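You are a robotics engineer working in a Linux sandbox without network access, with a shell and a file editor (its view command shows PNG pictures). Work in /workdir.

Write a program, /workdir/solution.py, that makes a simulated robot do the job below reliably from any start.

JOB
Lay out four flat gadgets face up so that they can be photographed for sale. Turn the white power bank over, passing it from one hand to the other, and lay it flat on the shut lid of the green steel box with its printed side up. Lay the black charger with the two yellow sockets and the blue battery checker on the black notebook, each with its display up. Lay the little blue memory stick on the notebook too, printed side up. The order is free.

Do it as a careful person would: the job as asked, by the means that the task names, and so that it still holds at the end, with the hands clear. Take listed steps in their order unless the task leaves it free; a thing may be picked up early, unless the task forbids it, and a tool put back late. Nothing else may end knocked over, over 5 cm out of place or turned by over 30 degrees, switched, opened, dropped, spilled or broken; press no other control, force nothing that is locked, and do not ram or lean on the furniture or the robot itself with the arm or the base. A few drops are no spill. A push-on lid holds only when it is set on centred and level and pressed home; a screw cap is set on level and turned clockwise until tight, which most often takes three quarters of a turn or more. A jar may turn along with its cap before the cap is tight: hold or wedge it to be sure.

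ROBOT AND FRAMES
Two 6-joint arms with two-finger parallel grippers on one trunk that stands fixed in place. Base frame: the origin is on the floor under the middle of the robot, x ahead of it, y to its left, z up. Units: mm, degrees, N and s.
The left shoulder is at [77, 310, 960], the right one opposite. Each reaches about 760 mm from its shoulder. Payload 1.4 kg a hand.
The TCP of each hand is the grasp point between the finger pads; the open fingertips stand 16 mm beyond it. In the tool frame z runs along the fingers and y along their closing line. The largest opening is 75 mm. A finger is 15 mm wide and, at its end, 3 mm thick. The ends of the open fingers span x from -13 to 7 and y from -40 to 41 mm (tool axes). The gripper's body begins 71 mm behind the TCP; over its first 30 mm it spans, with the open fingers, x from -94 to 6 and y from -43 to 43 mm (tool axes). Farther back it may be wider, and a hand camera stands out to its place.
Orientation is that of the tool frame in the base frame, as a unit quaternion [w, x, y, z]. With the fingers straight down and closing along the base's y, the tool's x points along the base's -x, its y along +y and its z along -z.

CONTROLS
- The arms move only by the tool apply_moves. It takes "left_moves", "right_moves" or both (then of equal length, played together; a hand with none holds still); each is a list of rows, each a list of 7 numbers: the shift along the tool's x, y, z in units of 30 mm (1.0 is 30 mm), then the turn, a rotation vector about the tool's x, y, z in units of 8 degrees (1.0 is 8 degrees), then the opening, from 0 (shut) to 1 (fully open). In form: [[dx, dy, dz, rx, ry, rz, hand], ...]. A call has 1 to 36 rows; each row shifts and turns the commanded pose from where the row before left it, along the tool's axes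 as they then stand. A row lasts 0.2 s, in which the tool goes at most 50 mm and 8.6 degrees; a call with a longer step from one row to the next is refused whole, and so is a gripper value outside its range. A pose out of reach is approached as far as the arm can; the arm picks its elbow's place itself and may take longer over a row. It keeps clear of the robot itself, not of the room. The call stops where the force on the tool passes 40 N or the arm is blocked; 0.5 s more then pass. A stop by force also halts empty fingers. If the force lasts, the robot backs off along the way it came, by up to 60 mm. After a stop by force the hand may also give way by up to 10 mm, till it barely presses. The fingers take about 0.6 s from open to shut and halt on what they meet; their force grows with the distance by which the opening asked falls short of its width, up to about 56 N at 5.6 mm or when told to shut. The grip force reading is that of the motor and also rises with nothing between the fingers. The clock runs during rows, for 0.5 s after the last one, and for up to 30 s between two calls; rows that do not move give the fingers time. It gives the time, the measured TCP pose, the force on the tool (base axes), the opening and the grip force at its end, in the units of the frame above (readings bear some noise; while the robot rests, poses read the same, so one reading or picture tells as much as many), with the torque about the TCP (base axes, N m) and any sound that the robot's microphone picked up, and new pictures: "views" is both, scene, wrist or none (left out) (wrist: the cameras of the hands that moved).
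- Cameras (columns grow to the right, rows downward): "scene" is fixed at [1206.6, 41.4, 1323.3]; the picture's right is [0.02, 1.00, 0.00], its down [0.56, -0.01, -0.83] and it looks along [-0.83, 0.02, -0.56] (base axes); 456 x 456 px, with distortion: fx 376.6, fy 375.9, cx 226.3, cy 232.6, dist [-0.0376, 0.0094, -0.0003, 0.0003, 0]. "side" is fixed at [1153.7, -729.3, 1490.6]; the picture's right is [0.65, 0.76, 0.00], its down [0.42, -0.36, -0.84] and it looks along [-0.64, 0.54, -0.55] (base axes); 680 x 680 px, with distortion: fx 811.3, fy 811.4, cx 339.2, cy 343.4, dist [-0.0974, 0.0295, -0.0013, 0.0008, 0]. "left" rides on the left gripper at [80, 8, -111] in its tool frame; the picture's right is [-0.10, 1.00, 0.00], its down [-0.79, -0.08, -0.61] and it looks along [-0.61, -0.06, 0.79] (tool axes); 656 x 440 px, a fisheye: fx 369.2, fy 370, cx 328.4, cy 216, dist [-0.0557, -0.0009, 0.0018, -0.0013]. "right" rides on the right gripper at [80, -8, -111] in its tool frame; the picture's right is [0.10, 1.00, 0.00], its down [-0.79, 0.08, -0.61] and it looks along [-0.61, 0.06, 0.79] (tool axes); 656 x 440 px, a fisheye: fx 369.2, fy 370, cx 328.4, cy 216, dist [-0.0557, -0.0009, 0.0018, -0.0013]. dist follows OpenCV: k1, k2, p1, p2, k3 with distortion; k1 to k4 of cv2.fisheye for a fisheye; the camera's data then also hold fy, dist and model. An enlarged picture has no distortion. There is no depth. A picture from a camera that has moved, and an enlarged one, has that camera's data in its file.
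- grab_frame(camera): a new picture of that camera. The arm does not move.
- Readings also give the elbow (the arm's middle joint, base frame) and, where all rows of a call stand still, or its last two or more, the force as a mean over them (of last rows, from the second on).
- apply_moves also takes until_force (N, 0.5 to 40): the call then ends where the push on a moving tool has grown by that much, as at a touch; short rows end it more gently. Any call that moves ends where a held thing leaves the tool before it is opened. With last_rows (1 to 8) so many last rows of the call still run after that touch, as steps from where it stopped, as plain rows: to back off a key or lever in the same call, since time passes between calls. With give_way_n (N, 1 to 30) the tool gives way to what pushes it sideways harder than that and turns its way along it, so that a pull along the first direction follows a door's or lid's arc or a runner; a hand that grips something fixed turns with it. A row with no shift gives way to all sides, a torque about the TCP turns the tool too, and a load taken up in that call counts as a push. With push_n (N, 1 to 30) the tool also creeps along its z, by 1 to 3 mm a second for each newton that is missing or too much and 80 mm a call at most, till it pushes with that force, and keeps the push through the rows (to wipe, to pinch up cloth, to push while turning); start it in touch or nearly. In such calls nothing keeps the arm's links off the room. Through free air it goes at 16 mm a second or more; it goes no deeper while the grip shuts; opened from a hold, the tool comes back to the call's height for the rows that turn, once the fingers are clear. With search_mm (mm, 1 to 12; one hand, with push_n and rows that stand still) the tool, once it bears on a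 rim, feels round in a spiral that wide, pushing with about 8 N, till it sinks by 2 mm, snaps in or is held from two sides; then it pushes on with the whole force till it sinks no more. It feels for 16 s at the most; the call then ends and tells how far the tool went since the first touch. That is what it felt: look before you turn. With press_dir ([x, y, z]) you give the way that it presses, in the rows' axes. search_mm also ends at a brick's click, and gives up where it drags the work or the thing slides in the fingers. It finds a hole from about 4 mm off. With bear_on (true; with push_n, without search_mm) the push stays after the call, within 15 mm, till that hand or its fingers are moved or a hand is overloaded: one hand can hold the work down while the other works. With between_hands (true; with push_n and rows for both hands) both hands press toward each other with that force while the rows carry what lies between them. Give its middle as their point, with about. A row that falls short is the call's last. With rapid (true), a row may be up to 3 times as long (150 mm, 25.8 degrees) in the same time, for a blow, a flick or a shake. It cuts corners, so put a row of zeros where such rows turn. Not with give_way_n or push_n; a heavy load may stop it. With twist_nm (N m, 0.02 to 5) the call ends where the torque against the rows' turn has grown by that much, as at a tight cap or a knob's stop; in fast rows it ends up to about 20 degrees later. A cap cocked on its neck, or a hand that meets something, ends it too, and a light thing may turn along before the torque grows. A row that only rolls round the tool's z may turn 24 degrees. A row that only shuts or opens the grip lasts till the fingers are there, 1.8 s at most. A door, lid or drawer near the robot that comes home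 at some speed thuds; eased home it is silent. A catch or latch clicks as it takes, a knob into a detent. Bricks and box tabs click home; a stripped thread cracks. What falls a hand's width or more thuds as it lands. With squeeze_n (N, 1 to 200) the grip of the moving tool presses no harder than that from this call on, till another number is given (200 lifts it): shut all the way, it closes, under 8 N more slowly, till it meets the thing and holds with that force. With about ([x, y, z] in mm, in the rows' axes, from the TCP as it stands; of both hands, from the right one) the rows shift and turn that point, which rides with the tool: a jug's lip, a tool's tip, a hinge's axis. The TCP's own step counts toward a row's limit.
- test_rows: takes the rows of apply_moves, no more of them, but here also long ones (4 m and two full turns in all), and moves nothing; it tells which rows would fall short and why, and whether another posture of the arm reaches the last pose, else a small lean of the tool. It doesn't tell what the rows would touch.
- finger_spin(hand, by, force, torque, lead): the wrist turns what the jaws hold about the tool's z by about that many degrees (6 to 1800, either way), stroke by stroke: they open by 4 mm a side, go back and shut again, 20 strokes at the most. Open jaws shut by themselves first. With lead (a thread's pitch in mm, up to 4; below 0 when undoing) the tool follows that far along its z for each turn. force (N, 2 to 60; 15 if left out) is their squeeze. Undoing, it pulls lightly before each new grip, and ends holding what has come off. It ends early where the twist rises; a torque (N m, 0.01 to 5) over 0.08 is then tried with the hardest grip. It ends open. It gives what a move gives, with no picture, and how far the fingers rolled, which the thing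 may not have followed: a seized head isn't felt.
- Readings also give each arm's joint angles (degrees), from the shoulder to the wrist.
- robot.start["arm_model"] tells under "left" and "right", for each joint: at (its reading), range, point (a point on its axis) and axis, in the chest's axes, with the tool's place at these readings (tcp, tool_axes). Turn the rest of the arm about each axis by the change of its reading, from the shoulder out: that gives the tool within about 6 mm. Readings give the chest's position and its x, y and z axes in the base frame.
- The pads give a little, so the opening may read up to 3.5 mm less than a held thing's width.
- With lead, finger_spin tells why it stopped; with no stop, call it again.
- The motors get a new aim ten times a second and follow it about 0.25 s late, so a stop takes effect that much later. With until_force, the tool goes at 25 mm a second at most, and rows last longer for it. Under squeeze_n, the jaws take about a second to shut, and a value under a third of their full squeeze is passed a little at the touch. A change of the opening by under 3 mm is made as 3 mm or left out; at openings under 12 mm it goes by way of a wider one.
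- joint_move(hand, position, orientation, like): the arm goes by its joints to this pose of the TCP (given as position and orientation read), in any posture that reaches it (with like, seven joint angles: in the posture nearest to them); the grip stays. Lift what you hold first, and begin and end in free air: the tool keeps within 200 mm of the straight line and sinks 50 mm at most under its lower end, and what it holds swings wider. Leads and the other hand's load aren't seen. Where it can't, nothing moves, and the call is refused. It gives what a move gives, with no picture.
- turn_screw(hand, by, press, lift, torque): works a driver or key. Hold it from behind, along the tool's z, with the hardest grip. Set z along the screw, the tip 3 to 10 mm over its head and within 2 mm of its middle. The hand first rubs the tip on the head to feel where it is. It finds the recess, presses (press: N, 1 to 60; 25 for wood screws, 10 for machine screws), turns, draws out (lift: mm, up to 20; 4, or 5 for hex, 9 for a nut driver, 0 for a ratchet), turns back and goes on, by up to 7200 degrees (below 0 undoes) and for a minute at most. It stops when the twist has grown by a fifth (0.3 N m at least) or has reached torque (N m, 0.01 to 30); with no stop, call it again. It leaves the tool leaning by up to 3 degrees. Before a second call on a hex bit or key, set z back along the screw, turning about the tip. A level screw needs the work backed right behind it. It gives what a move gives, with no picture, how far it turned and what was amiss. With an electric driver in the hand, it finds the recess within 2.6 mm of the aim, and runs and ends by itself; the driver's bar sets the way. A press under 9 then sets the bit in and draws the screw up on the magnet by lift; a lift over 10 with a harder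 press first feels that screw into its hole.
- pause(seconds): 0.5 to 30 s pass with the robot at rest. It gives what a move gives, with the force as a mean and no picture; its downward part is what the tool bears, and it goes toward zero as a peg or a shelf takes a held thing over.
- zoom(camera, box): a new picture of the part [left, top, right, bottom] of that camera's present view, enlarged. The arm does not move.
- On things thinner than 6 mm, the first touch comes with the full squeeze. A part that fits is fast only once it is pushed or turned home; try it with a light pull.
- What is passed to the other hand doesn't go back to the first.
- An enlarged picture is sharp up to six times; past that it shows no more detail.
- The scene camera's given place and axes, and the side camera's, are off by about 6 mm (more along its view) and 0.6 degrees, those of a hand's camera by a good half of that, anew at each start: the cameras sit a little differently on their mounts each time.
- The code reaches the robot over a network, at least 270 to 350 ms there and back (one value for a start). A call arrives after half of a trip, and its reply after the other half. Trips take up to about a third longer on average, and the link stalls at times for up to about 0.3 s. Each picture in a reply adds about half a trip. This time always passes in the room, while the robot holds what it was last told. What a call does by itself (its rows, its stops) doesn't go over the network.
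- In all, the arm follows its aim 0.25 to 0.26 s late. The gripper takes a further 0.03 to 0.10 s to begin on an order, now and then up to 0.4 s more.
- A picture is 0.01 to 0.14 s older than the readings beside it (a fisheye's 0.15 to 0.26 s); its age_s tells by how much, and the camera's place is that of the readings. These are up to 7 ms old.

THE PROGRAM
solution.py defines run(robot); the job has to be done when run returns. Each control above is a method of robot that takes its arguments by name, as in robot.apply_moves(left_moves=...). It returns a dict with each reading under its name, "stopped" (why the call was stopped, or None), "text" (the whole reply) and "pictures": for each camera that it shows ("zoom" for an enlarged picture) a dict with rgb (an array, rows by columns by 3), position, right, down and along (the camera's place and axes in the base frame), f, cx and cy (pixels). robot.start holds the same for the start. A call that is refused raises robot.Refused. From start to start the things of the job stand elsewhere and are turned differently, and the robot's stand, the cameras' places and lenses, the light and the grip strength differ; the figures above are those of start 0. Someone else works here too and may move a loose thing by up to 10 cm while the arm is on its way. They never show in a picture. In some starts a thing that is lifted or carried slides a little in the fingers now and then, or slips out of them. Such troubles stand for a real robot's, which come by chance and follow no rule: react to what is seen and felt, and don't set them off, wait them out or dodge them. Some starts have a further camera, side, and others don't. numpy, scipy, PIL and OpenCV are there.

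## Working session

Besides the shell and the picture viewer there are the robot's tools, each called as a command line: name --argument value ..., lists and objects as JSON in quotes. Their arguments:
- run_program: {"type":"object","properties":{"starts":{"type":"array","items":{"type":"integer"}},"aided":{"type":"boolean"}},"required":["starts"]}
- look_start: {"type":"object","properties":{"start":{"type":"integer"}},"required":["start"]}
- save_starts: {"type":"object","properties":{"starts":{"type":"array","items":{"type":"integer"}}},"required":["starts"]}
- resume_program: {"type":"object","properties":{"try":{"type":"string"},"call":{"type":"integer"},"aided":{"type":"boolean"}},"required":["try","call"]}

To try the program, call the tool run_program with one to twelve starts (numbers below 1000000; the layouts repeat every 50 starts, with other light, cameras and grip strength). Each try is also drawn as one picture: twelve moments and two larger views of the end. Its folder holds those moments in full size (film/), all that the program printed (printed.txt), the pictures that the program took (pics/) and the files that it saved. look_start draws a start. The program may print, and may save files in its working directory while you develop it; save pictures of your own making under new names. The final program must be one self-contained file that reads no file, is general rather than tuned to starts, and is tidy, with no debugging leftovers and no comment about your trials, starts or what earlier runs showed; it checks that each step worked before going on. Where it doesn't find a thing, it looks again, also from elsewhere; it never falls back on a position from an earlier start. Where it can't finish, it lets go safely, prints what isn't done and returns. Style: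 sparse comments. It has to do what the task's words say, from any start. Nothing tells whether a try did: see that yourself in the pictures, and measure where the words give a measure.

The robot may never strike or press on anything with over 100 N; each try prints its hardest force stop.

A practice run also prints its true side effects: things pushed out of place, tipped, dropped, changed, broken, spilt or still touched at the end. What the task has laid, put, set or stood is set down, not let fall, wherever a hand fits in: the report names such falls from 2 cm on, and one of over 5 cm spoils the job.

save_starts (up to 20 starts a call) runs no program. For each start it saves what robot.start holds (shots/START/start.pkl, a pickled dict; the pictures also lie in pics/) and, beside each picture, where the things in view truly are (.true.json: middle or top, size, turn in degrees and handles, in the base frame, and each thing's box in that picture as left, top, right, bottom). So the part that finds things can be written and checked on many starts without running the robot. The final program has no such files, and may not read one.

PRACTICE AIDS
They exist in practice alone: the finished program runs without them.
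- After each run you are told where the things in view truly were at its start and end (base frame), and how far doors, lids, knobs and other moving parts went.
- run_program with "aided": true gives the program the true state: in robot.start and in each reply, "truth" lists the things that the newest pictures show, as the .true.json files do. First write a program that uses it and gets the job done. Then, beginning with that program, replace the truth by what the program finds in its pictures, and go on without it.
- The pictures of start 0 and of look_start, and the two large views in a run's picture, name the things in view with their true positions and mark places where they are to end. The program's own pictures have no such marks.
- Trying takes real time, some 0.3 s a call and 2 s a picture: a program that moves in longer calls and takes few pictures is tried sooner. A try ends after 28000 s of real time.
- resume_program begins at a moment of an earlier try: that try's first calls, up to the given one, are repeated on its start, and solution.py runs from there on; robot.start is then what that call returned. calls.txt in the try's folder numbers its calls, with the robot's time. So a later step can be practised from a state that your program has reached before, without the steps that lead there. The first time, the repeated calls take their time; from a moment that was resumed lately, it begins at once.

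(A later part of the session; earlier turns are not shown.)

```bash
cd /workdir; ls; wc -l src/*; cat dev/mk.sh; cat src/a_geom.py src/b_camera.py
```

```text
dev
dump.py
pics
runs
shots
solution.py
src
src_v1
start0
v
  161 src/a_geom.py
  215 src/b_camera.py
  283 src/c_things.py
  328 src/d_world.py
  243 src/e_arm.py
  404 src/f_job.py
 1634 total
#!/bin/bash
cd /workdir; cat src/[a-f]_*.py > solution.py; [ "$1" = final ] || cat dev/z_log.py >> solution.py
python3 -c "import ast;ast.parse(open('solution.py').read())" && python3 -m pyflakes solution.py 2>/dev/null; wc -l solution.py
"""Lays three gadgets on the notebook and turns the power bank over onto the box lid."""
import itertools
from collections import Counter
from dataclasses import dataclass

import cv2
import numpy as np
from scipy.optimize import least_squares
from scipy.spatial.transform import Rotation

TABLE = 720.0
UP = np.array([0.0, 0.0, 1.0])
SIDE = {"left": 1, "right": -1}


# ---------------------------------------------------------------- geometry

def turn(vector):
    return Rotation.from_rotvec(np.asarray(vector, float), degrees=True).as_matrix()


def turn_vector(R):
    return Rotation.from_matrix(R).as_rotvec(degrees=True)


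def about(axis, degrees):
    c, s = np.cos(np.radians(degrees)), np.sin(np.radians(degrees))
    i, j = (axis + 1) % 3, (axis + 2) % 3
    R = np.zeros(np.shape(degrees) + (3, 3))
    R[..., axis, axis] = 1
    R[..., i, i], R[..., i, j], R[..., j, i], R[..., j, j] = c, -s, s, c
    return R


def frame(R=np.eye(3), p=(0, 0, 0)):
    R, p = np.asarray(R), np.asarray(p)
    T = np.zeros(np.broadcast_shapes(R.shape[:-2], p.shape[:-1]) + (4, 4))
    T[..., :3, :3], T[..., :3, 3], T[..., 3, 3] = R, p, 1
    return T


def stack(*parts):
    return np.stack(np.broadcast_arrays(*parts), -1).astype(float)


def flat(x, y, z, yaw):
    return frame(about(2, yaw), stack(x, y, z))


def yaw_of(T):
    return np.degrees(np.arctan2(T[..., 1, 0], T[..., 0, 0]))


def place(T, points):
    return points @ np.swapaxes(T[..., :3, :3], -1, -2) + T[..., None, :3, 3]


def shifted(T, by):
    return frame(T[..., :3, :3], T[..., :3, 3] + by)


def tool_frame(p, azimuth, tilt):
    """Fingers down, leaning out by tilt toward azimuth."""
    return frame(about(2, azimuth) @ about(1, 180 - np.asarray(tilt)), p)


def grid(*axes):
    return np.stack(np.meshgrid(*axes, indexing="ij"), -1).reshape(-1, len(axes)).astype(float)


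def spread(half, step):
    n = int(half / step + 1e-6)
    return np.arange(-n, n + 1) * step


def distance(A, B):
    return np.linalg.norm(A[..., :3, 3] - B[..., :3, 3], axis=-1)


def inv(T):
    R = np.swapaxes(T[..., :3, :3], -1, -2)
    return frame(R, -(R @ T[..., :3, 3:])[..., 0])


# ---------------------------------------------------------------- arm model

WRIST = np.array([44.0, 0.0, 166.3])
FLANGE = about(1, 90)
UPPER_ARM, FOREARM, FOREARM_BEND, PALM, SHOULDER = 264.0, 252.2, 13.76, 74.0, 20.0
JOINT_LOW = np.array([-140, -88, FOREARM_BEND, -88, -88, -118])
JOINT_HIGH = np.array([140, 118, 175, 88, 88, 118])


def arm_root(hand):
    return np.array([60.0, 300.0 * SIDE[hand], 960.0])


def joints_of(hand, T):
    R = T[..., :3, :3]
    w = T[..., :3, 3] - R @ WRIST - arm_root(hand)
    swing = np.degrees(np.arctan2(w[..., 1], w[..., 0]))
    M = about(2, -swing) @ R @ FLANGE.T
    pitch = np.arctan2(-M[..., 2, 0], M[..., 0, 0])
    out = np.hypot(w[..., 0], w[..., 1]) - SHOULDER - PALM * np.cos(pitch)
    rise = w[..., 2] + PALM * np.sin(pitch)
    cosine = (out ** 2 + rise ** 2 - UPPER_ARM ** 2 - FOREARM ** 2) / (2 * UPPER_ARM * FOREARM)
    bend = np.arccos(np.clip(cosine, -1, 1))
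    lift = np.degrees(np.arctan2(out, rise) - np.arctan2(FOREARM * np.sin(bend), UPPER_ARM + FOREARM * np.cos(bend)))
    elbow = np.degrees(bend) + FOREARM_BEND
    return stack(swing, lift, elbow, np.degrees(pitch) + 90 - lift - elbow,
                 np.degrees(np.arcsin(np.clip(M[..., 1, 0], -1, 1))),
                 np.degrees(np.arctan2(-M[..., 1, 2], M[..., 1, 1])))


def tool_of(hand, q):
    swing, lift, elbow, wrist, yaw, roll = np.moveaxis(q, -1, 0)
    angles = np.radians(stack(lift, lift + elbow - FOREARM_BEND, lift + elbow + wrist))
    lengths = np.array([UPPER_ARM, FOREARM, PALM])
    w = stack(SHOULDER + np.sin(angles) @ lengths, 0, np.cos(angles) @ lengths)
    R = about(2, swing) @ about(1, lift + elbow + wrist - 90) @ about(2, yaw) @ about(0, roll) @ FLANGE
    return frame(R, arm_root(hand) + (about(2, swing) @ w[..., None])[..., 0] + R @ WRIST)


def joint_room(q):
    """Degrees left to the nearest joint limit; a stretched elbow counts as one."""
    return np.minimum((q - JOINT_LOW) * [1, 1, 0.4, 1, 1, 1] - [0, 0, 4, 0, 0, 0], JOINT_HIGH - q).min(-1)


def levers(q):
    """How far the wrist stands out from the shoulder and from the elbow, in metres."""
    lift, elbow, wrist = np.moveaxis(np.radians(q[..., 1:4]), -1, 0)
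    fore = FOREARM * np.sin(lift + elbow - np.radians(FOREARM_BEND)) + PALM * np.sin(lift + elbow + wrist)
    return stack(0, UPPER_ARM * np.sin(lift) + fore, fore, 0, 0, 0) / 1000


def read_pose(reply, hand):
    w, x, y, z = reply[hand + "_orientation"]
    return frame(Rotation.from_quat([x, y, z, w]).as_matrix(), reply[hand + "_position"])


def rows_between(poses, grip):
    steps = np.linalg.norm(twist(poses[:-1], poses[1:]).reshape(-1, 2, 3), axis=2)
    counts = 1 + (steps / [48, 8.3]).max(1).astype(int)
    poses = np.concatenate([poses[:1], *(between(a, b, np.arange(1, n + 1) / n)
                                         for a, b, n in zip(poses, poses[1:], counts))])
    steps = inv(poses[:-1]) @ poses[1:]
    return np.c_[steps[:, :3, 3] / 30, turn_vector(steps[:, :3, :3]) / 8, np.full(len(steps), grip)].tolist()


def between(A, B, s):
    s = np.asarray(s)[:, None]
    return frame(A[:3, :3] @ turn(s * turn_vector(A[:3, :3].T @ B[:3, :3])), A[:3, 3] + s * (B[:3, 3] - A[:3, 3]))


def twist(A, B):
    """Shift and turn, in base axes, that lead from A to B."""
    return np.concatenate([B[..., :3, 3] - A[..., :3, 3], turn_vector(B[..., :3, :3] @ inv(A)[..., :3, :3])], -1)


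def twisted(T, by):
    return frame(turn(by[..., 3:]) @ T[..., :3, :3], T[..., :3, 3] + by[..., :3])


# ---------------------------------------------------------------- cameras

MAT_PITCH = 14.05
MAT_WAVES = np.array([k / MAT_PITCH * about(2, a)[:2, 0] for k, first in ((3, 0), (3 ** 0.5, 30))
                      for a in (first, first + 60, first + 120)])
WORK_LOW, WORK_HIGH = np.array([170.0, -560.0]), np.array([830.0, 420.0])

# Rim of a finger as its camera sees it, in tool axes; y counts outward from the pad.
FINGER_RIM = np.array([[13, 18.3, -58.2], [7, 7, -15], [6.7, 2, 12.9], [6.3, 0, 13.3], [-3.7, 0, 15.2],
                       [-24.7, 1.3, -1]])
FINGER_HULL = np.r_[FINGER_RIM, [[-47, 0, -31], [-94, 0, -65], [-94, 28, -65], [13, 28, -65]]]


def camera_of(picture):
    u, _, vt = np.linalg.svd(np.array([picture["right"], picture["down"], picture["along"]], float).T)
    return frame(u @ vt, picture["position"])


def camera_mount(hand):
    R = Rotation.from_matrix([[0.0971, -0.7871, -0.6092], [0.9953, 0.0768, 0.0594], [0, -0.6121, 0.7908]]).as_matrix()
    if hand == "left":
        R = np.diag([1, -1, 1]) @ R @ np.diag([-1, 1, 1])
    return frame(R, [80, 8 * SIDE[hand], -111])


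def project(picture, points):
    """Pixels of points given in camera axes, and whether the picture holds them."""
    x, y, z = np.moveaxis(points, -1, 0)
    r = np.hypot(x, y) + 1e-9
    k = picture.get("dist")
    if picture.get("model") == "fisheye":
        t = np.arctan2(r, z)
        t2 = t * t
        scale = t * (1 + t2 * (k[0] + t2 * (k[1] + t2 * (k[2] + t2 * k[3])))) / r
    else:
        scale = 1 / np.maximum(z, 1)
        if k is not None:
            r2 = (r * scale) ** 2
            scale = scale * (1 + r2 * (k[0] + r2 * k[1]))
    u, v = picture["cx"] + picture["f"] * x * scale, picture["cy"] + picture.get("fy", picture["f"]) * y * scale
    rows, columns = picture["rgb"].shape[:2]
    inside = (z > 0.2 * r) & (u > 1) & (u < columns - 2) & (v > 1) & (v < rows - 2)
    return np.stack([u, v], -1).astype(np.float32), inside


def sample(image, pixels, mode=cv2.INTER_LINEAR):
    pixels = np.asarray(pixels, np.float32)
    count = pixels.size // 2
    packed = np.zeros((-(-count // 1024) * 1024, 2), np.float32)
    packed[:count] = pixels.reshape(-1, 2)
    values = cv2.remap(image, packed.reshape(-1, 1024, 2), None, mode)
    return values.reshape((-1,) + image.shape[2:])[:count].reshape(pixels.shape[:-1] + image.shape[2:])


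def blur(image, sigma):
    return cv2.GaussianBlur(np.asarray(image, np.float32), (0, 0), sigma)


def ramp(value, low, high):
    return np.clip((value - low) / (high - low), 0, 1).astype(np.float32)


def disc(size):
    size = 2 * max(1, round(size / 2)) + 1
    return cv2.getStructuringElement(cv2.MORPH_ELLIPSE, (size, size))


def log_gray(picture):
    return np.log(picture["rgb"].mean(2, dtype=np.float32) + 10)


def zoom_boxes(picture):
    """Boxes that cover the work area at a little over a pixel a millimetre."""
    camera = camera_of(picture)
    x, y = grid(*[np.arange(a, b + 1, 20) for a, b in zip(WORK_LOW + 20, WORK_HIGH)]).T
    uv, inside = project(picture, place(inv(camera), stack(x, y, TABLE)))
    uv, limit = uv[inside], np.array(picture["rgb"].shape[1::-1])
    ray = np.r_[(WORK_LOW + WORK_HIGH) / 2, TABLE] - camera[:3, 3]
    size = int(min(limit.min(), limit[0] * 1.1 * picture["f"] * -ray[2] / (ray @ ray)))
    low, high = uv.min(0), uv.max(0)
    counts = np.ceil((high - low - 6) / (size - 6)).astype(int)
    corners = np.clip(grid(*map(np.linspace, low, high - size, counts)), 0, limit - size).astype(int)
    return [[*c.tolist(), *(c + size).tolist()] for c in corners if ((uv > c) & (uv < c + size)).all(1).sum() > 10]


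def stitch(tiles):
    f = np.mean([t["f"] for t in tiles])
    shape = np.array(tiles[0]["rgb"].shape[1::-1])
    low = np.min([-np.array([t["cx"], t["cy"]]) * f / t["f"] for t in tiles], 0)
    high = np.max([(shape - [t["cx"], t["cy"]]) * f / t["f"] for t in tiles], 0)
    size = tuple((high - low).astype(int).tolist())
    across, down = (np.minimum(np.arange(n), np.arange(n)[::-1]).astype(np.float32) for n in shape)
    fade, total, weight = np.minimum(down[:, None], across), 0, 0
    for t in tiles:
        k = f / t["f"]
        M = np.array([[k, 0, -t["cx"] * k - low[0]], [0, k, -t["cy"] * k - low[1]]])
        w = cv2.warpAffine(fade, M, size)
        rgb = cv2.warpAffine(t["rgb"], M, size, flags=cv2.INTER_CUBIC, borderMode=cv2.BORDER_REPLICATE)
        total, weight = total + rgb * w[..., None], weight + w
    rgb = (total / np.maximum(weight, 1e-3)[..., None]).astype(np.uint8)
    return dict(rgb=rgb, f=f, cx=-low[0], cy=-low[1], blind=(weight < 1).astype(np.uint8))


def finger_points(points, width, side):
    return (points + [0, width / 2, 0]) * [1, side, 1]


def mask_hand(picture, mount, width, load=None):
    """Marks the fingers, and what they hold, as blind spots of a hand's picture."""
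    blind = np.zeros(picture["rgb"].shape[:2], np.uint8)
    for hull in [finger_points(FINGER_HULL, width, side) for side in (-1, 1)] + ([] if load is None else [load]):
        dense = (hull[:, None, None] + (hull - hull[:, None])[:, :, None] * np.linspace(0, 1, 6)[:, None])
        uv, _ = project(picture, place(inv(mount), dense.reshape(-1, 3)))
        cv2.fillConvexPoly(blind, cv2.convexHull(uv.astype(np.int32)), 1)
    return dict(picture, blind=cv2.dilate(blind, disc(6)))


def fit_mount(hand, shots):
    """Where a hand's camera sits, from the outline of the fingers in (picture, opening) pairs."""
    mount = camera_mount(hand)
    pieces = [(a + (b - a) * (np.arange(n)[:, None] + 0.5) / n, (b - a) * 0.01)
              for a, b, n in zip(FINGER_RIM[:-1], FINGER_RIM[1:], (30, 30, 8, 12, 30))]
    rim = np.concatenate([np.stack([p, p + step], 1) for p, step in pieces])
    grays = [blur(log_gray(picture), 0.7) for picture, _ in shots]
    shift = np.zeros(3)
    for step, depth, reach in ((1, 3, 9), (0.4, 0.6, 1.3), (0.15, 0.25, 0.4)):
        shifts = shift + grid(spread(reach, step), spread(reach, step), spread(4 * depth, depth))
        score = 0
        for (picture, width), gray in zip(shots, grays):
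            for side in (-1, 1):
                points = place(inv(mount), finger_points(rim, width, side))
                uv, _ = project(picture, points - shifts[:, None, None])
                along = uv[..., 1, :] - uv[..., 0, :]
                out = along[..., ::-1] * [-side, side] / np.linalg.norm(along, axis=-1, keepdims=True)
                contrast = sample(gray, uv[..., 0, :] + out) - sample(gray, uv[..., 0, :] - out)
                score = score + np.clip(contrast, -0.25, 0.25).mean(-1)
        shift = shifts[score.argmax()]
    return mount @ frame(p=shift)


def on_plane(picture, camera, X, Y, z):
    uv, inside = project(picture, ((stack(X, Y, z) - camera[:3, 3]) @ camera[:3, :3]).astype(np.float32))
    if "blind" in picture:
        inside &= sample(picture["blind"], uv, cv2.INTER_NEAREST) == 0
    return uv, inside


def sharp_zone(picture, camera, least):
    """Coarse cells of the table that the picture shows with so many pixels a square millimetre."""
    X, Y = np.meshgrid(np.arange(150, 950, 10.0), np.arange(-650, 650, 10.0), indexing="ij")
    uv, inside = on_plane(picture, camera, X, Y, TABLE)
    a, b = np.gradient(uv, 10.0, axis=(0, 1))
    inside &= np.abs(a[..., 0] * b[..., 1] - a[..., 1] * b[..., 0]) > least
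    return stack(X[inside], Y[inside])


def mat_response(gray, seen, low):
    """Strength and phase of each wave of the mat's pattern, in cells of 4 mm, from a 1 mm top view."""
    def cells(image):
        return blur(cv2.resize(image, (image.shape[1] // 4, image.shape[0] // 4), interpolation=cv2.INTER_AREA), 1.6)

    detail = (gray - blur(gray, 3)) * seen
    energy = np.sqrt(cells(detail * detail)) + 0.02
    x, y = (low[i] + np.arange(gray.shape[i]) for i in (0, 1))
    waves = []
    for kx, ky in MAT_WAVES:
        carrier = np.outer(*(np.exp(-2j * np.pi * phase).astype(np.complex64) for phase in (kx * x, ky * y)))
        waves.append((cells(detail * carrier.real) + 1j * cells(detail * carrier.imag)) / energy)
    waves = np.array(waves)
    return waves, ramp(np.linalg.norm(waves, axis=0), 0.25, 0.4)


def level_camera(picture, camera):
    """True turn and height of a camera, from the regular pattern of the mat; None where that isn't clear."""
    zone = sharp_zone(picture, camera, 0.35)
    if len(zone) < 40 or np.ptp(zone, axis=0).min() < 60:
        return None
    low, cells = zone.min(0), (np.ptp(zone, axis=0) // 4).astype(int)
    X, Y = np.meshgrid(*(low[i] + np.arange(4 * cells[i]) for i in (0, 1)), indexing="ij")
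    gray, camera = log_gray(picture), camera.copy()
    if camera[2, 3] - TABLE < 150:
        gray = blur(gray, 0.8)
    for lag in (2, 2, 2, 5, 12, 25, None):
        uv, seen = on_plane(picture, camera, X, Y, TABLE)
        waves, weight = mat_response(cv2.remap(gray, uv, None, cv2.INTER_CUBIC, borderMode=cv2.BORDER_REPLICATE),
                                     seen, low)
        waves = waves * weight
        if lag is None:
            order = np.abs(waves[:3].sum((1, 2))) / (np.abs(waves[:3]).sum((1, 2)) + 1e-6)
            return camera if order.mean() > 0.85 and weight.sum() > 250 else None
        ray = stack(X[::4, ::4] + 1.5, Y[::4, ::4] + 1.5, TABLE) - camera[:3, 3]
        slope = ray[..., :2] / ray[..., 2:]
        moves = [np.cross(axis, ray) for axis in np.eye(3)] + [UP]
        phase = 2 * np.pi * np.einsum("kc,xycp->kxyp", MAT_WAVES,
                                      np.stack([m[..., :2] - slope * m[..., 2:] for m in moves], -1))
        A, change = [], []
        for a, b in ((np.s_[:, :-lag:2, ::2], np.s_[:, lag::2, ::2]), (np.s_[:, ::2, :-lag:2], np.s_[:, ::2, lag::2])):
            product = waves[b] * waves[a].conj()
            strong = np.abs(product) > 0.005
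            A.append((phase[b] - phase[a])[strong])
            change.append(product[strong])
        A, change = np.concatenate(A), np.concatenate(change)
        if len(change) >= 100:
            x = robust_solve(A, np.angle(change), np.abs(change), 0.2, np.diag([1, 1, 1, 1e-5]))
            camera = frame(turn(np.degrees(x[:3])) @ camera[:3, :3], camera[:3, 3] + x[3] * UP)


def robust_solve(A, b, weight, scale, prior, pull=0):
    w = weight
    for _ in range(5):
        x = np.linalg.solve((A.T * w) @ A + prior, (A.T * w) @ b + pull)
        w = weight / (1 + ((b - A @ x) / scale) ** 2)
    return x
```

```bash
cd /workdir; cat src/c_things.py
```

```text
# ---------------------------------------------------------------- finding things

@dataclass(frozen=True, eq=False)
class Kind:
    name: str
    size: tuple         # of the body: length, width, height
    corner: float       # radius of the upright edges
    bevel: float        # radius of the level edges
    weight: float       # N
    tone: str           # the colour by which it stands out
    marks: tuple = ()   # light patches on its face: x from, x to, y from, y to


CHARGER = Kind("charger", (102, 58, 33), 7, 3, 1.7, "dark",
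               ((-30, 25, -18, 22), (34.5, 44.5, 6, 22), (-42, -37, -10, 16), (33.5, 45.5, -23, -19.5),
                (33.5, 45.5, -1.5, 2), (-29, 25, -23.3, -20.3)))
CHECKER = Kind("checker", (84, 50, 18), 5, 2, 0.8, "blue", ((-33.5, 33.5, -9.5, 17), (-27, 27, -20.7, -16.5)))
STICK = Kind("memory stick", (46, 18, 9), 3, 2, 0.1, "blue", ((-14, 5, -2.5, 2.5),))
BANK = Kind("power bank", (140, 68, 16), 8, 3, 2.2, "white")
NOTEBOOK = Kind("notebook", (210, 148, 13), 4, 0, 3, "plain", ((41, 52, -30, 26),))
BOX = Kind("box", (234, 158, 73), 8, 1, 15, "green")
GADGETS, SUPPORTS = (CHARGER, CHECKER, STICK), (NOTEBOOK, BOX)
LEAST_FIT = {CHARGER: 0.72, CHECKER: 0.72, STICK: 0.6, BANK: 0.66, NOTEBOOK: 0.68, BOX: 0.66}
# The line of print: its box, the step to the bare face beside it, and whether it is lighter (1) or darker (-1).
PRINTS = {BANK: ((-39.7, -37.7, -15, 15), (4.5, 0), -1), STICK: ((-13, 4, -1.5, 1.5), (0, 4.5), 1)}
LEAST_PRINT = {BANK: 0.035, STICK: 0.1}
PROUD = {CHARGER: (1, 1, 3, 3), CHECKER: (0, 0, 2, 0), STICK: (0, 12, 0, 0), NOTEBOOK: (0, 0, 0, 7)}


def bounds_of(kind):
    """Low and high corner of a thing in its own axes, with plug, sockets or spiral."""
    back, front, right, left = PROUD.get(kind, (0, 0, 0, 0))
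    half = np.array(kind.size) / 2
    return -half - [back, right, 0], half + [front, left, 0]


def corners_of(kind, T, margin=0.0):
    low, high = bounds_of(kind)
    return place(T, grid(*zip(low - margin, high + margin)))


class View:
    """A picture redrawn on a level plane as seen from above, with a map for each tone."""

    def __init__(self, picture, camera, low, high, cell, height=TABLE, neutral=None):
        self.eye, self.low, self.cell, self.height = camera[:3, 3], np.asarray(low, float), cell, height
        X, Y = np.meshgrid(*(np.arange(a, b, cell) for a, b in zip(low, high)), indexing="ij")
        uv, seen = on_plane(picture, camera, X, Y, height)
        self.seen = seen.astype(np.float32)
        self.rgb = cv2.remap(picture["rgb"], uv, None, cv2.INTER_CUBIC, borderMode=cv2.BORDER_REPLICATE)
        log = np.log(self.rgb.astype(np.float32) + 10)
        self.gray = log.mean(2)
        light = cv2.morphologyEx(blur(self.gray, 0.4 / cell), cv2.MORPH_CLOSE, disc(4 / cell))
        lines = cv2.morphologyEx(light - blur(self.gray, 0.4 / cell), cv2.MORPH_CLOSE, disc(6 / cell))
        lines = cv2.morphologyEx(lines, cv2.MORPH_OPEN, disc(5 / cell))
        if neutral is None:
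            neutral = np.median(log[seen & (lines >= np.percentile(lines[seen], 70))], 0) if seen.any() else np.zeros(3)
        self.neutral = neutral
        red, green, blue = np.moveaxis(blur(log, 0.6 / cell) - neutral, 2, 0)
        rough = max(0.08, np.percentile(lines[seen], 75)) if seen.any() else 1
        smooth = 1 - ramp(lines / rough, 0.2, 0.5)
        shade = light - neutral.mean()
        hue = dict(blue=ramp(blue - red, 0.35, 0.7), green=ramp(green - blue, 0.12, 0.3))
        plain = smooth * (1 - np.maximum(hue["blue"], hue["green"]))
        self.tones = dict(hue, white=plain * ramp(shade, 0.05, 0.35),
                          dark=np.maximum(plain * ramp(-shade, -0.5, -0.1), ramp(-shade, 0.2, 0.7) * (1 - hue["blue"])),
                          plain=plain * (1 - 0.5 * ramp(shade, -0.1, 0.3)))
        if cell == 1:
            mat = mat_response(self.gray, self.seen, self.low)[1]
            self.tones["mat"] = cv2.resize(mat, self.gray.shape[::-1])
        self.edges = dict(blue=(blue - red).astype(np.float32), green=2 * (green - blue).astype(np.float32),
                          white=self.gray, dark=-light, plain=0.5 * smooth - 0.5 * light, any=log)

    def pixels(self, points):
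        ray = points - self.eye
        spot = self.eye[:2] + ray[..., :2] * ((self.height - self.eye[2]) / np.minimum(ray[..., 2:], -1))
        return ((spot - self.low) / self.cell)[..., ::-1]

    def shadow(self, solids):
        mask = np.zeros(self.seen.shape, np.uint8)
        for points in solids:
            cv2.fillConvexPoly(mask, cv2.convexHull(np.clip(self.pixels(points), -2e4, 2e4).astype(np.int32)), 1)
        return mask


def outline(kind, T, eye, spacing):
    """Points on the straight runs of a body's silhouette, and their outward directions."""
    half = np.array(kind.size) / 2
    points, normals = [], []
    for axis, side in itertools.product((0, 1), (-1, 1)):
        n = max(2, round((kind.size[1 - axis] - 2 * kind.corner) / spacing))
        along = ((np.arange(n) + 0.5) / n * 2 - 1) * (half[1 - axis] - kind.corner)
        normal = side * np.eye(3)[axis]
        points.append(along[:, None] * np.eye(3)[1 - axis] + normal * (half[axis] - kind.bevel))
        normals.append(np.tile(normal, (n, 1)))
    points, normals = np.concatenate(points), np.concatenate(normals)
    ray = place(inv(T), eye[None]) - points
    out, up = (ray * normals).sum(-1, keepdims=True), ray[..., 2:]
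    graze = (normals * up - UP * out) / np.hypot(out, up)
    level = 1 if kind is NOTEBOOK else np.sign(graze[..., 2:])
    points = points + kind.bevel * graze + UP * level * (half[2] - kind.bevel)
    return place(T, points), normals @ np.swapaxes(T[..., :3, :3], -1, -2)


def marked(kind, x, y):
    return sum((ramp(np.minimum(x - x0, x1 - x), -1, 1) * ramp(np.minimum(y - y0, y1 - y), -1, 1)
                for x0, x1, y0, y1 in kind.marks), 0 * x)


def mean_at(view, seen, image, points, doubt=0.0):
    pixels = view.pixels(points)
    weight = sample(seen, pixels)
    return ((sample(image, pixels) * weight).mean(-1) + 0.15 * doubt) / (weight.mean(-1) + 0.15)


def fill(view, seen, kind, T):
    x, y = grid(*(np.linspace(-1, 1, n) * (s / 2 - kind.bevel - 1.5) for s, n in zip(kind.size, (9, 5)))).T
    face = stack(x, y, kind.size[2] / 2)[marked(kind, x, y) < 0.5]
    return mean_at(view, seen, view.tones[kind.tone], place(T, face))


def match(view, seen, kind, T):
    """How well the tone fills the body and ends at its outline, from 0 to 1, for many poses."""
    tone, gap = view.tones[kind.tone], 1.5 + kind.size[1] / 40
    rim, out = outline(kind, T, view.eye, kind.size[1] / 5)
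    inner = mean_at(view, seen, tone, np.concatenate([rim - gap * out, rim - 1.6 * gap * out], -2))
    outer = mean_at(view, seen, tone, np.concatenate([rim + gap * out, rim + 2.5 * gap * out], -2), 0.3)
    return (0.65 * inner + 0.35 * fill(view, seen, kind, T) - outer + 0.04) / 0.87


def face_match(view, seen, kind, T, gap=1.0):
    """How much of the rims of its markings the top face shows, from 0 to 1, for many poses."""
    points, normals = [], []
    for x0, x1, y0, y1 in kind.marks:
        ring = np.array([[x0, y0, 0], [x1, y0, 0], [x1, y1, 0], [x0, y1, 0], [x0, y0, 0]])
        for a, b in zip(ring, ring[1:]):
            length = np.linalg.norm(b - a)
            n = max(1, round(length / 3.5))
            points.append(a + (b - a) * (np.arange(n)[:, None] + 0.5) / n + UP * kind.size[2] / 2)
            normals.append(np.tile(np.cross(b - a, UP) / length, (n, 1)))
    points, normals = np.concatenate(points), np.concatenate(normals)
    inner, outer = (view.pixels(place(T, points + side * gap * normals)) for side in (-1, 1))
    gray, weight = blur(view.gray, 0.6 * gap / view.cell), sample(seen, inner)
    contrast = sample(gray, inner) - sample(gray, outer)
    contrast = contrast / (np.abs(contrast) + 0.08)
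    return 1.3 * (contrast * weight).sum(-1) / np.maximum(weight.sum(-1), 0.6 * len(points))


def rim_match(view, kind, T):
    """How much of the outline shows as an edge of any colour, for many poses; the ends count as much as the sides."""
    rim, out = outline(kind, T, view.eye, 6)
    inner, outer = (view.pixels(rim + side * 2.5 * out) for side in (-1, 1))
    colours, weight = blur(view.edges["any"], 1 / view.cell), sample(view.seen, inner) * sample(view.seen, outer)
    contrast = np.abs(sample(colours, inner) - sample(colours, outer)).max(-1)
    ends = np.abs((out * T[..., None, :3, 0]).sum(-1))
    return (weight * (1 + ends) * contrast / (contrast + 0.15)).sum(-1) / ((weight * (1 + ends)).sum(-1) + 10)


def end_match(view, kind, T):
    """How sharply the end that faces the eye stands out, from 0 to 1, for many poses."""
    x, y, z = np.array(kind.size) / 2
    near = np.sign(place(inv(T), view.eye[None])[..., :1])
    rise, run = np.linspace(kind.bevel + 2 - z, z - kind.bevel - 2, 5), np.linspace(kind.corner - y, y - kind.corner, 6)
    back, foot = x - 0.8 * kind.corner, 0.4 * kind.bevel
    rim = np.concatenate([stack(back, -y, rise), stack(back, y, rise), stack(x - foot, run, foot - z)])
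    out = np.repeat([[0, -1, 0], [0, 1, 0], [0.5, 0, -0.8]], [5, 5, 6], 0)
    image, score = blur(view.edges[kind.tone], 0.8 / view.cell), 0
    for gap in (1, 2.5):
        inner, outer = (view.pixels(place(T, (rim + side * gap * out) * stack(near[..., 0], 1, 1))) for side in (-1, 1))
        contrast = (sample(image, inner) - sample(image, outer)) * sample(view.seen, inner) * sample(view.seen, outer)
        score = score + 0.65 * (contrast / (np.abs(contrast) + 0.3)).mean(-1)
    return score


def print_strength(view, kind, T):
    """How strongly a line of print stands out from the top face, toward either end."""
    (x0, x1, y0, y1), (dx, dy), sign = PRINTS[kind]
    x, y = grid(np.linspace(x0, x1, 13), np.linspace(y0, y1, 13)).T
    poses = T @ flat(0, 0, 0, np.array([0, 180]))[:, None] @ frame(p=spread(1.5, 0.125)[:, None] * [dx, dy, 0])
    line, *flanks = (sign * sample(view.gray, view.pixels(place(poses, stack(x + k * dx, y + k * dy, kind.size[2] / 2))))
                     .mean(-1) for k in (0, -1, 1))
    return float((line - np.maximum(*flanks)).max())


def snap(view, seen, kind, T, edges, sigma=(8, 8, 0, 0, 0, 6), reaches=(4, 2.5, 1.5, 1.5)):
    """Draws a pose onto the edges in the view; sigma (mm, degrees) is its freedom in its own axes."""
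    run = np.linspace(-0.5, 0.5, 13) * min(16, kind.size[1] / 2)
    start, free = T, np.array(sigma) > 0
    prior = np.diag(1 / np.array(sigma, float)[free] ** 2)
    for reach in reaches:
        rim, out = outline(kind, T, view.eye, np.ptp(run))
        offsets = spread(reach + 1, 0.25)
        strips = rim[:, None, None] + offsets[:, None, None] * out[:, None, None] + \
            run[:, None] * np.cross(T[:3, 2], out)[:, None, None]
        pixels = view.pixels(strips)
        shown = sample(seen, pixels).min(1)
        share = shown / (shown.sum(1, keepdims=True) + 1e-6)
        profile = np.einsum("nor...,nr->no...", sample(view.edges[edges], pixels), share)
        fall = profile[:, :-8] - profile[:, 8:]
        fall = np.abs(fall).max(-1) if edges == "any" else np.maximum(fall, 0)
        offsets = offsets[4:-4]
        peak = (fall * (1 - 0.3 * (offsets / reach) ** 2)).argmax(1)
        top = fall[np.arange(len(peak)), peak]
        near = np.maximum(fall - 0.7 * top[:, None], 0) * (np.abs(offsets - offsets[peak, None]) < 1.3)
        error = near @ offsets / (near.sum(1) + 1e-9)
        weight = ramp(top, 0.04, 0.25) * shown.mean(1)
        # An edge is seen to move only across the plane that it spans with the eye.
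        across = np.cross(np.cross(T[:3, 2], out), rim - view.eye)
        across = across / (across * out).sum(1, keepdims=True) @ T[:3, :3]
        A = np.c_[across, np.radians(np.cross(place(inv(T), rim), across))][:, free]
        back = inv(T) @ start
        step = np.zeros(6)
        step[free] = robust_solve(A, error, weight / 0.6 ** 2, 0.4 * reach, prior,
                                  prior @ np.r_[back[:3, 3], turn_vector(back[:3, :3])][free])
        T = T @ frame(turn(step[3:]), step[:3])
    support = (weight * (np.abs(error - A @ step[free]) < 1)).sum()
    return T, support / max(shown.mean(1).sum(), 0.4 * len(rim))


def around(T, reach, step, swing, swing_step):
    x, y, yaw = grid(spread(reach, step), spread(reach, step), spread(swing, swing_step)).T
    return T @ flat(x, y, 0, yaw)


def best_of(poses, score):
    scores = np.concatenate([score(part) for part in np.array_split(poses, len(poses) // 2000 + 1)])
    return poses[scores.argmax()], float(scores.max())


def settle(view, seen, kind, T, reach, swing):
    """The best pose near T, and how well it fits."""
    if kind in (CHARGER, CHECKER):
        for step, swing_step, gap in ((1.5, 3, 1.5), (0.5, 1, 1), (0.25, 0.4, 1)):
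            T, score = best_of(around(T, reach, step, swing, swing_step), lambda P: face_match(view, seen, kind, P, gap))
            reach, swing = 1.1 * step, 1.1 * swing_step
        return T, score * min(1.0, 0.4 + float(fill(view, seen, kind, T)))
    step, swing_step = 1 + kind.size[1] / 30, 450 / (kind.size[0] + 40)
    for _ in range(2):
        T, _ = best_of(around(T, reach, step, swing, swing_step), lambda P: match(view, seen, kind, P))
        reach, step, swing, swing_step = step, step / 2, swing_step, swing_step / 3
    T, _ = snap(view, seen, kind, T, kind.tone)
    if kind.marks:
        T, _ = best_of(T @ flat(0, 0, 0, np.array([0, 180])), lambda P: face_match(view, seen, kind, P, 1.5))
    return T, float(match(view, seen, kind, T))


def tone_seeds(view, seen, kind, z):
    x, y = grid(*(np.arange(a, b, max(4, kind.size[1] / 7)) for a, b in zip(WORK_LOW, WORK_HIGH))).T
    size = int(kind.size[1] / view.cell)
    filled = sample(cv2.blur(view.tones[kind.tone] * seen, (size, size)), view.pixels(stack(x, y, z)))
    keep = np.argsort(-filled)[:max(1, min(1500, np.count_nonzero(filled > 0.3)))]
    poses = flat(x[keep, None], y[keep, None], z, np.arange(0, 180, 12.0)).reshape(-1, 4, 4)
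    return poses, np.concatenate([match(view, seen, kind, P) for P in np.array_split(poses, len(poses) // 2000 + 1)])


def face_seeds(view, seen, kind, z):
    X, Y = np.meshgrid(*(np.arange(a, b, 2.0) for a, b in zip(WORK_LOW, WORK_HIGH)), indexing="ij")
    pixels = view.pixels(stack(X, Y, z + kind.size[2] / 2))
    slopes = np.gradient(sample(blur(view.gray, 1.5 / view.cell), pixels))
    weight = sample(seen, pixels) / (np.hypot(*slopes) + 0.04)
    best, yaws = np.zeros(X.shape, np.float32), np.zeros(X.shape)
    U, V = np.meshgrid(spread(54, 2), spread(54, 2), indexing="ij")
    for yaw in range(0, 360, 6):
        kernels = np.gradient(marked(kind, *np.moveaxis(stack(U, V) @ about(2, yaw)[:2, :2], 2, 0)))
        score = sum(cv2.filter2D(s * weight, -1, k) for s, k in zip(slopes, kernels)) / np.hypot(*kernels).sum()
        yaws[score > best] = yaw
        best = np.maximum(best, score)
    peaks = best >= cv2.dilate(best, disc(4))
    return flat(X[peaks], Y[peaks], z, yaws[peaks]), best[peaks]


def candidates(view, seen, kind, base=TABLE, count=4):
    """The best few poses of a thing anywhere in the view, each with its fit."""
    by_face = kind in (CHARGER, CHECKER)
    poses, scores = (face_seeds if by_face else tone_seeds)(view, seen, kind, base + kind.size[2] / 2)
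    found = []
    while len(found) < count and scores.max() > 0.15:
        seed = poses[scores.argmax()]
        found.append(settle(view, seen, kind, seed, *((3, 6) if by_face else (max(4, kind.size[1] / 7), 12))))
        scores[distance(poses, seed) < kind.size[1] / 2] = 0
    return sorted(found, key=lambda fit: -fit[1])
```

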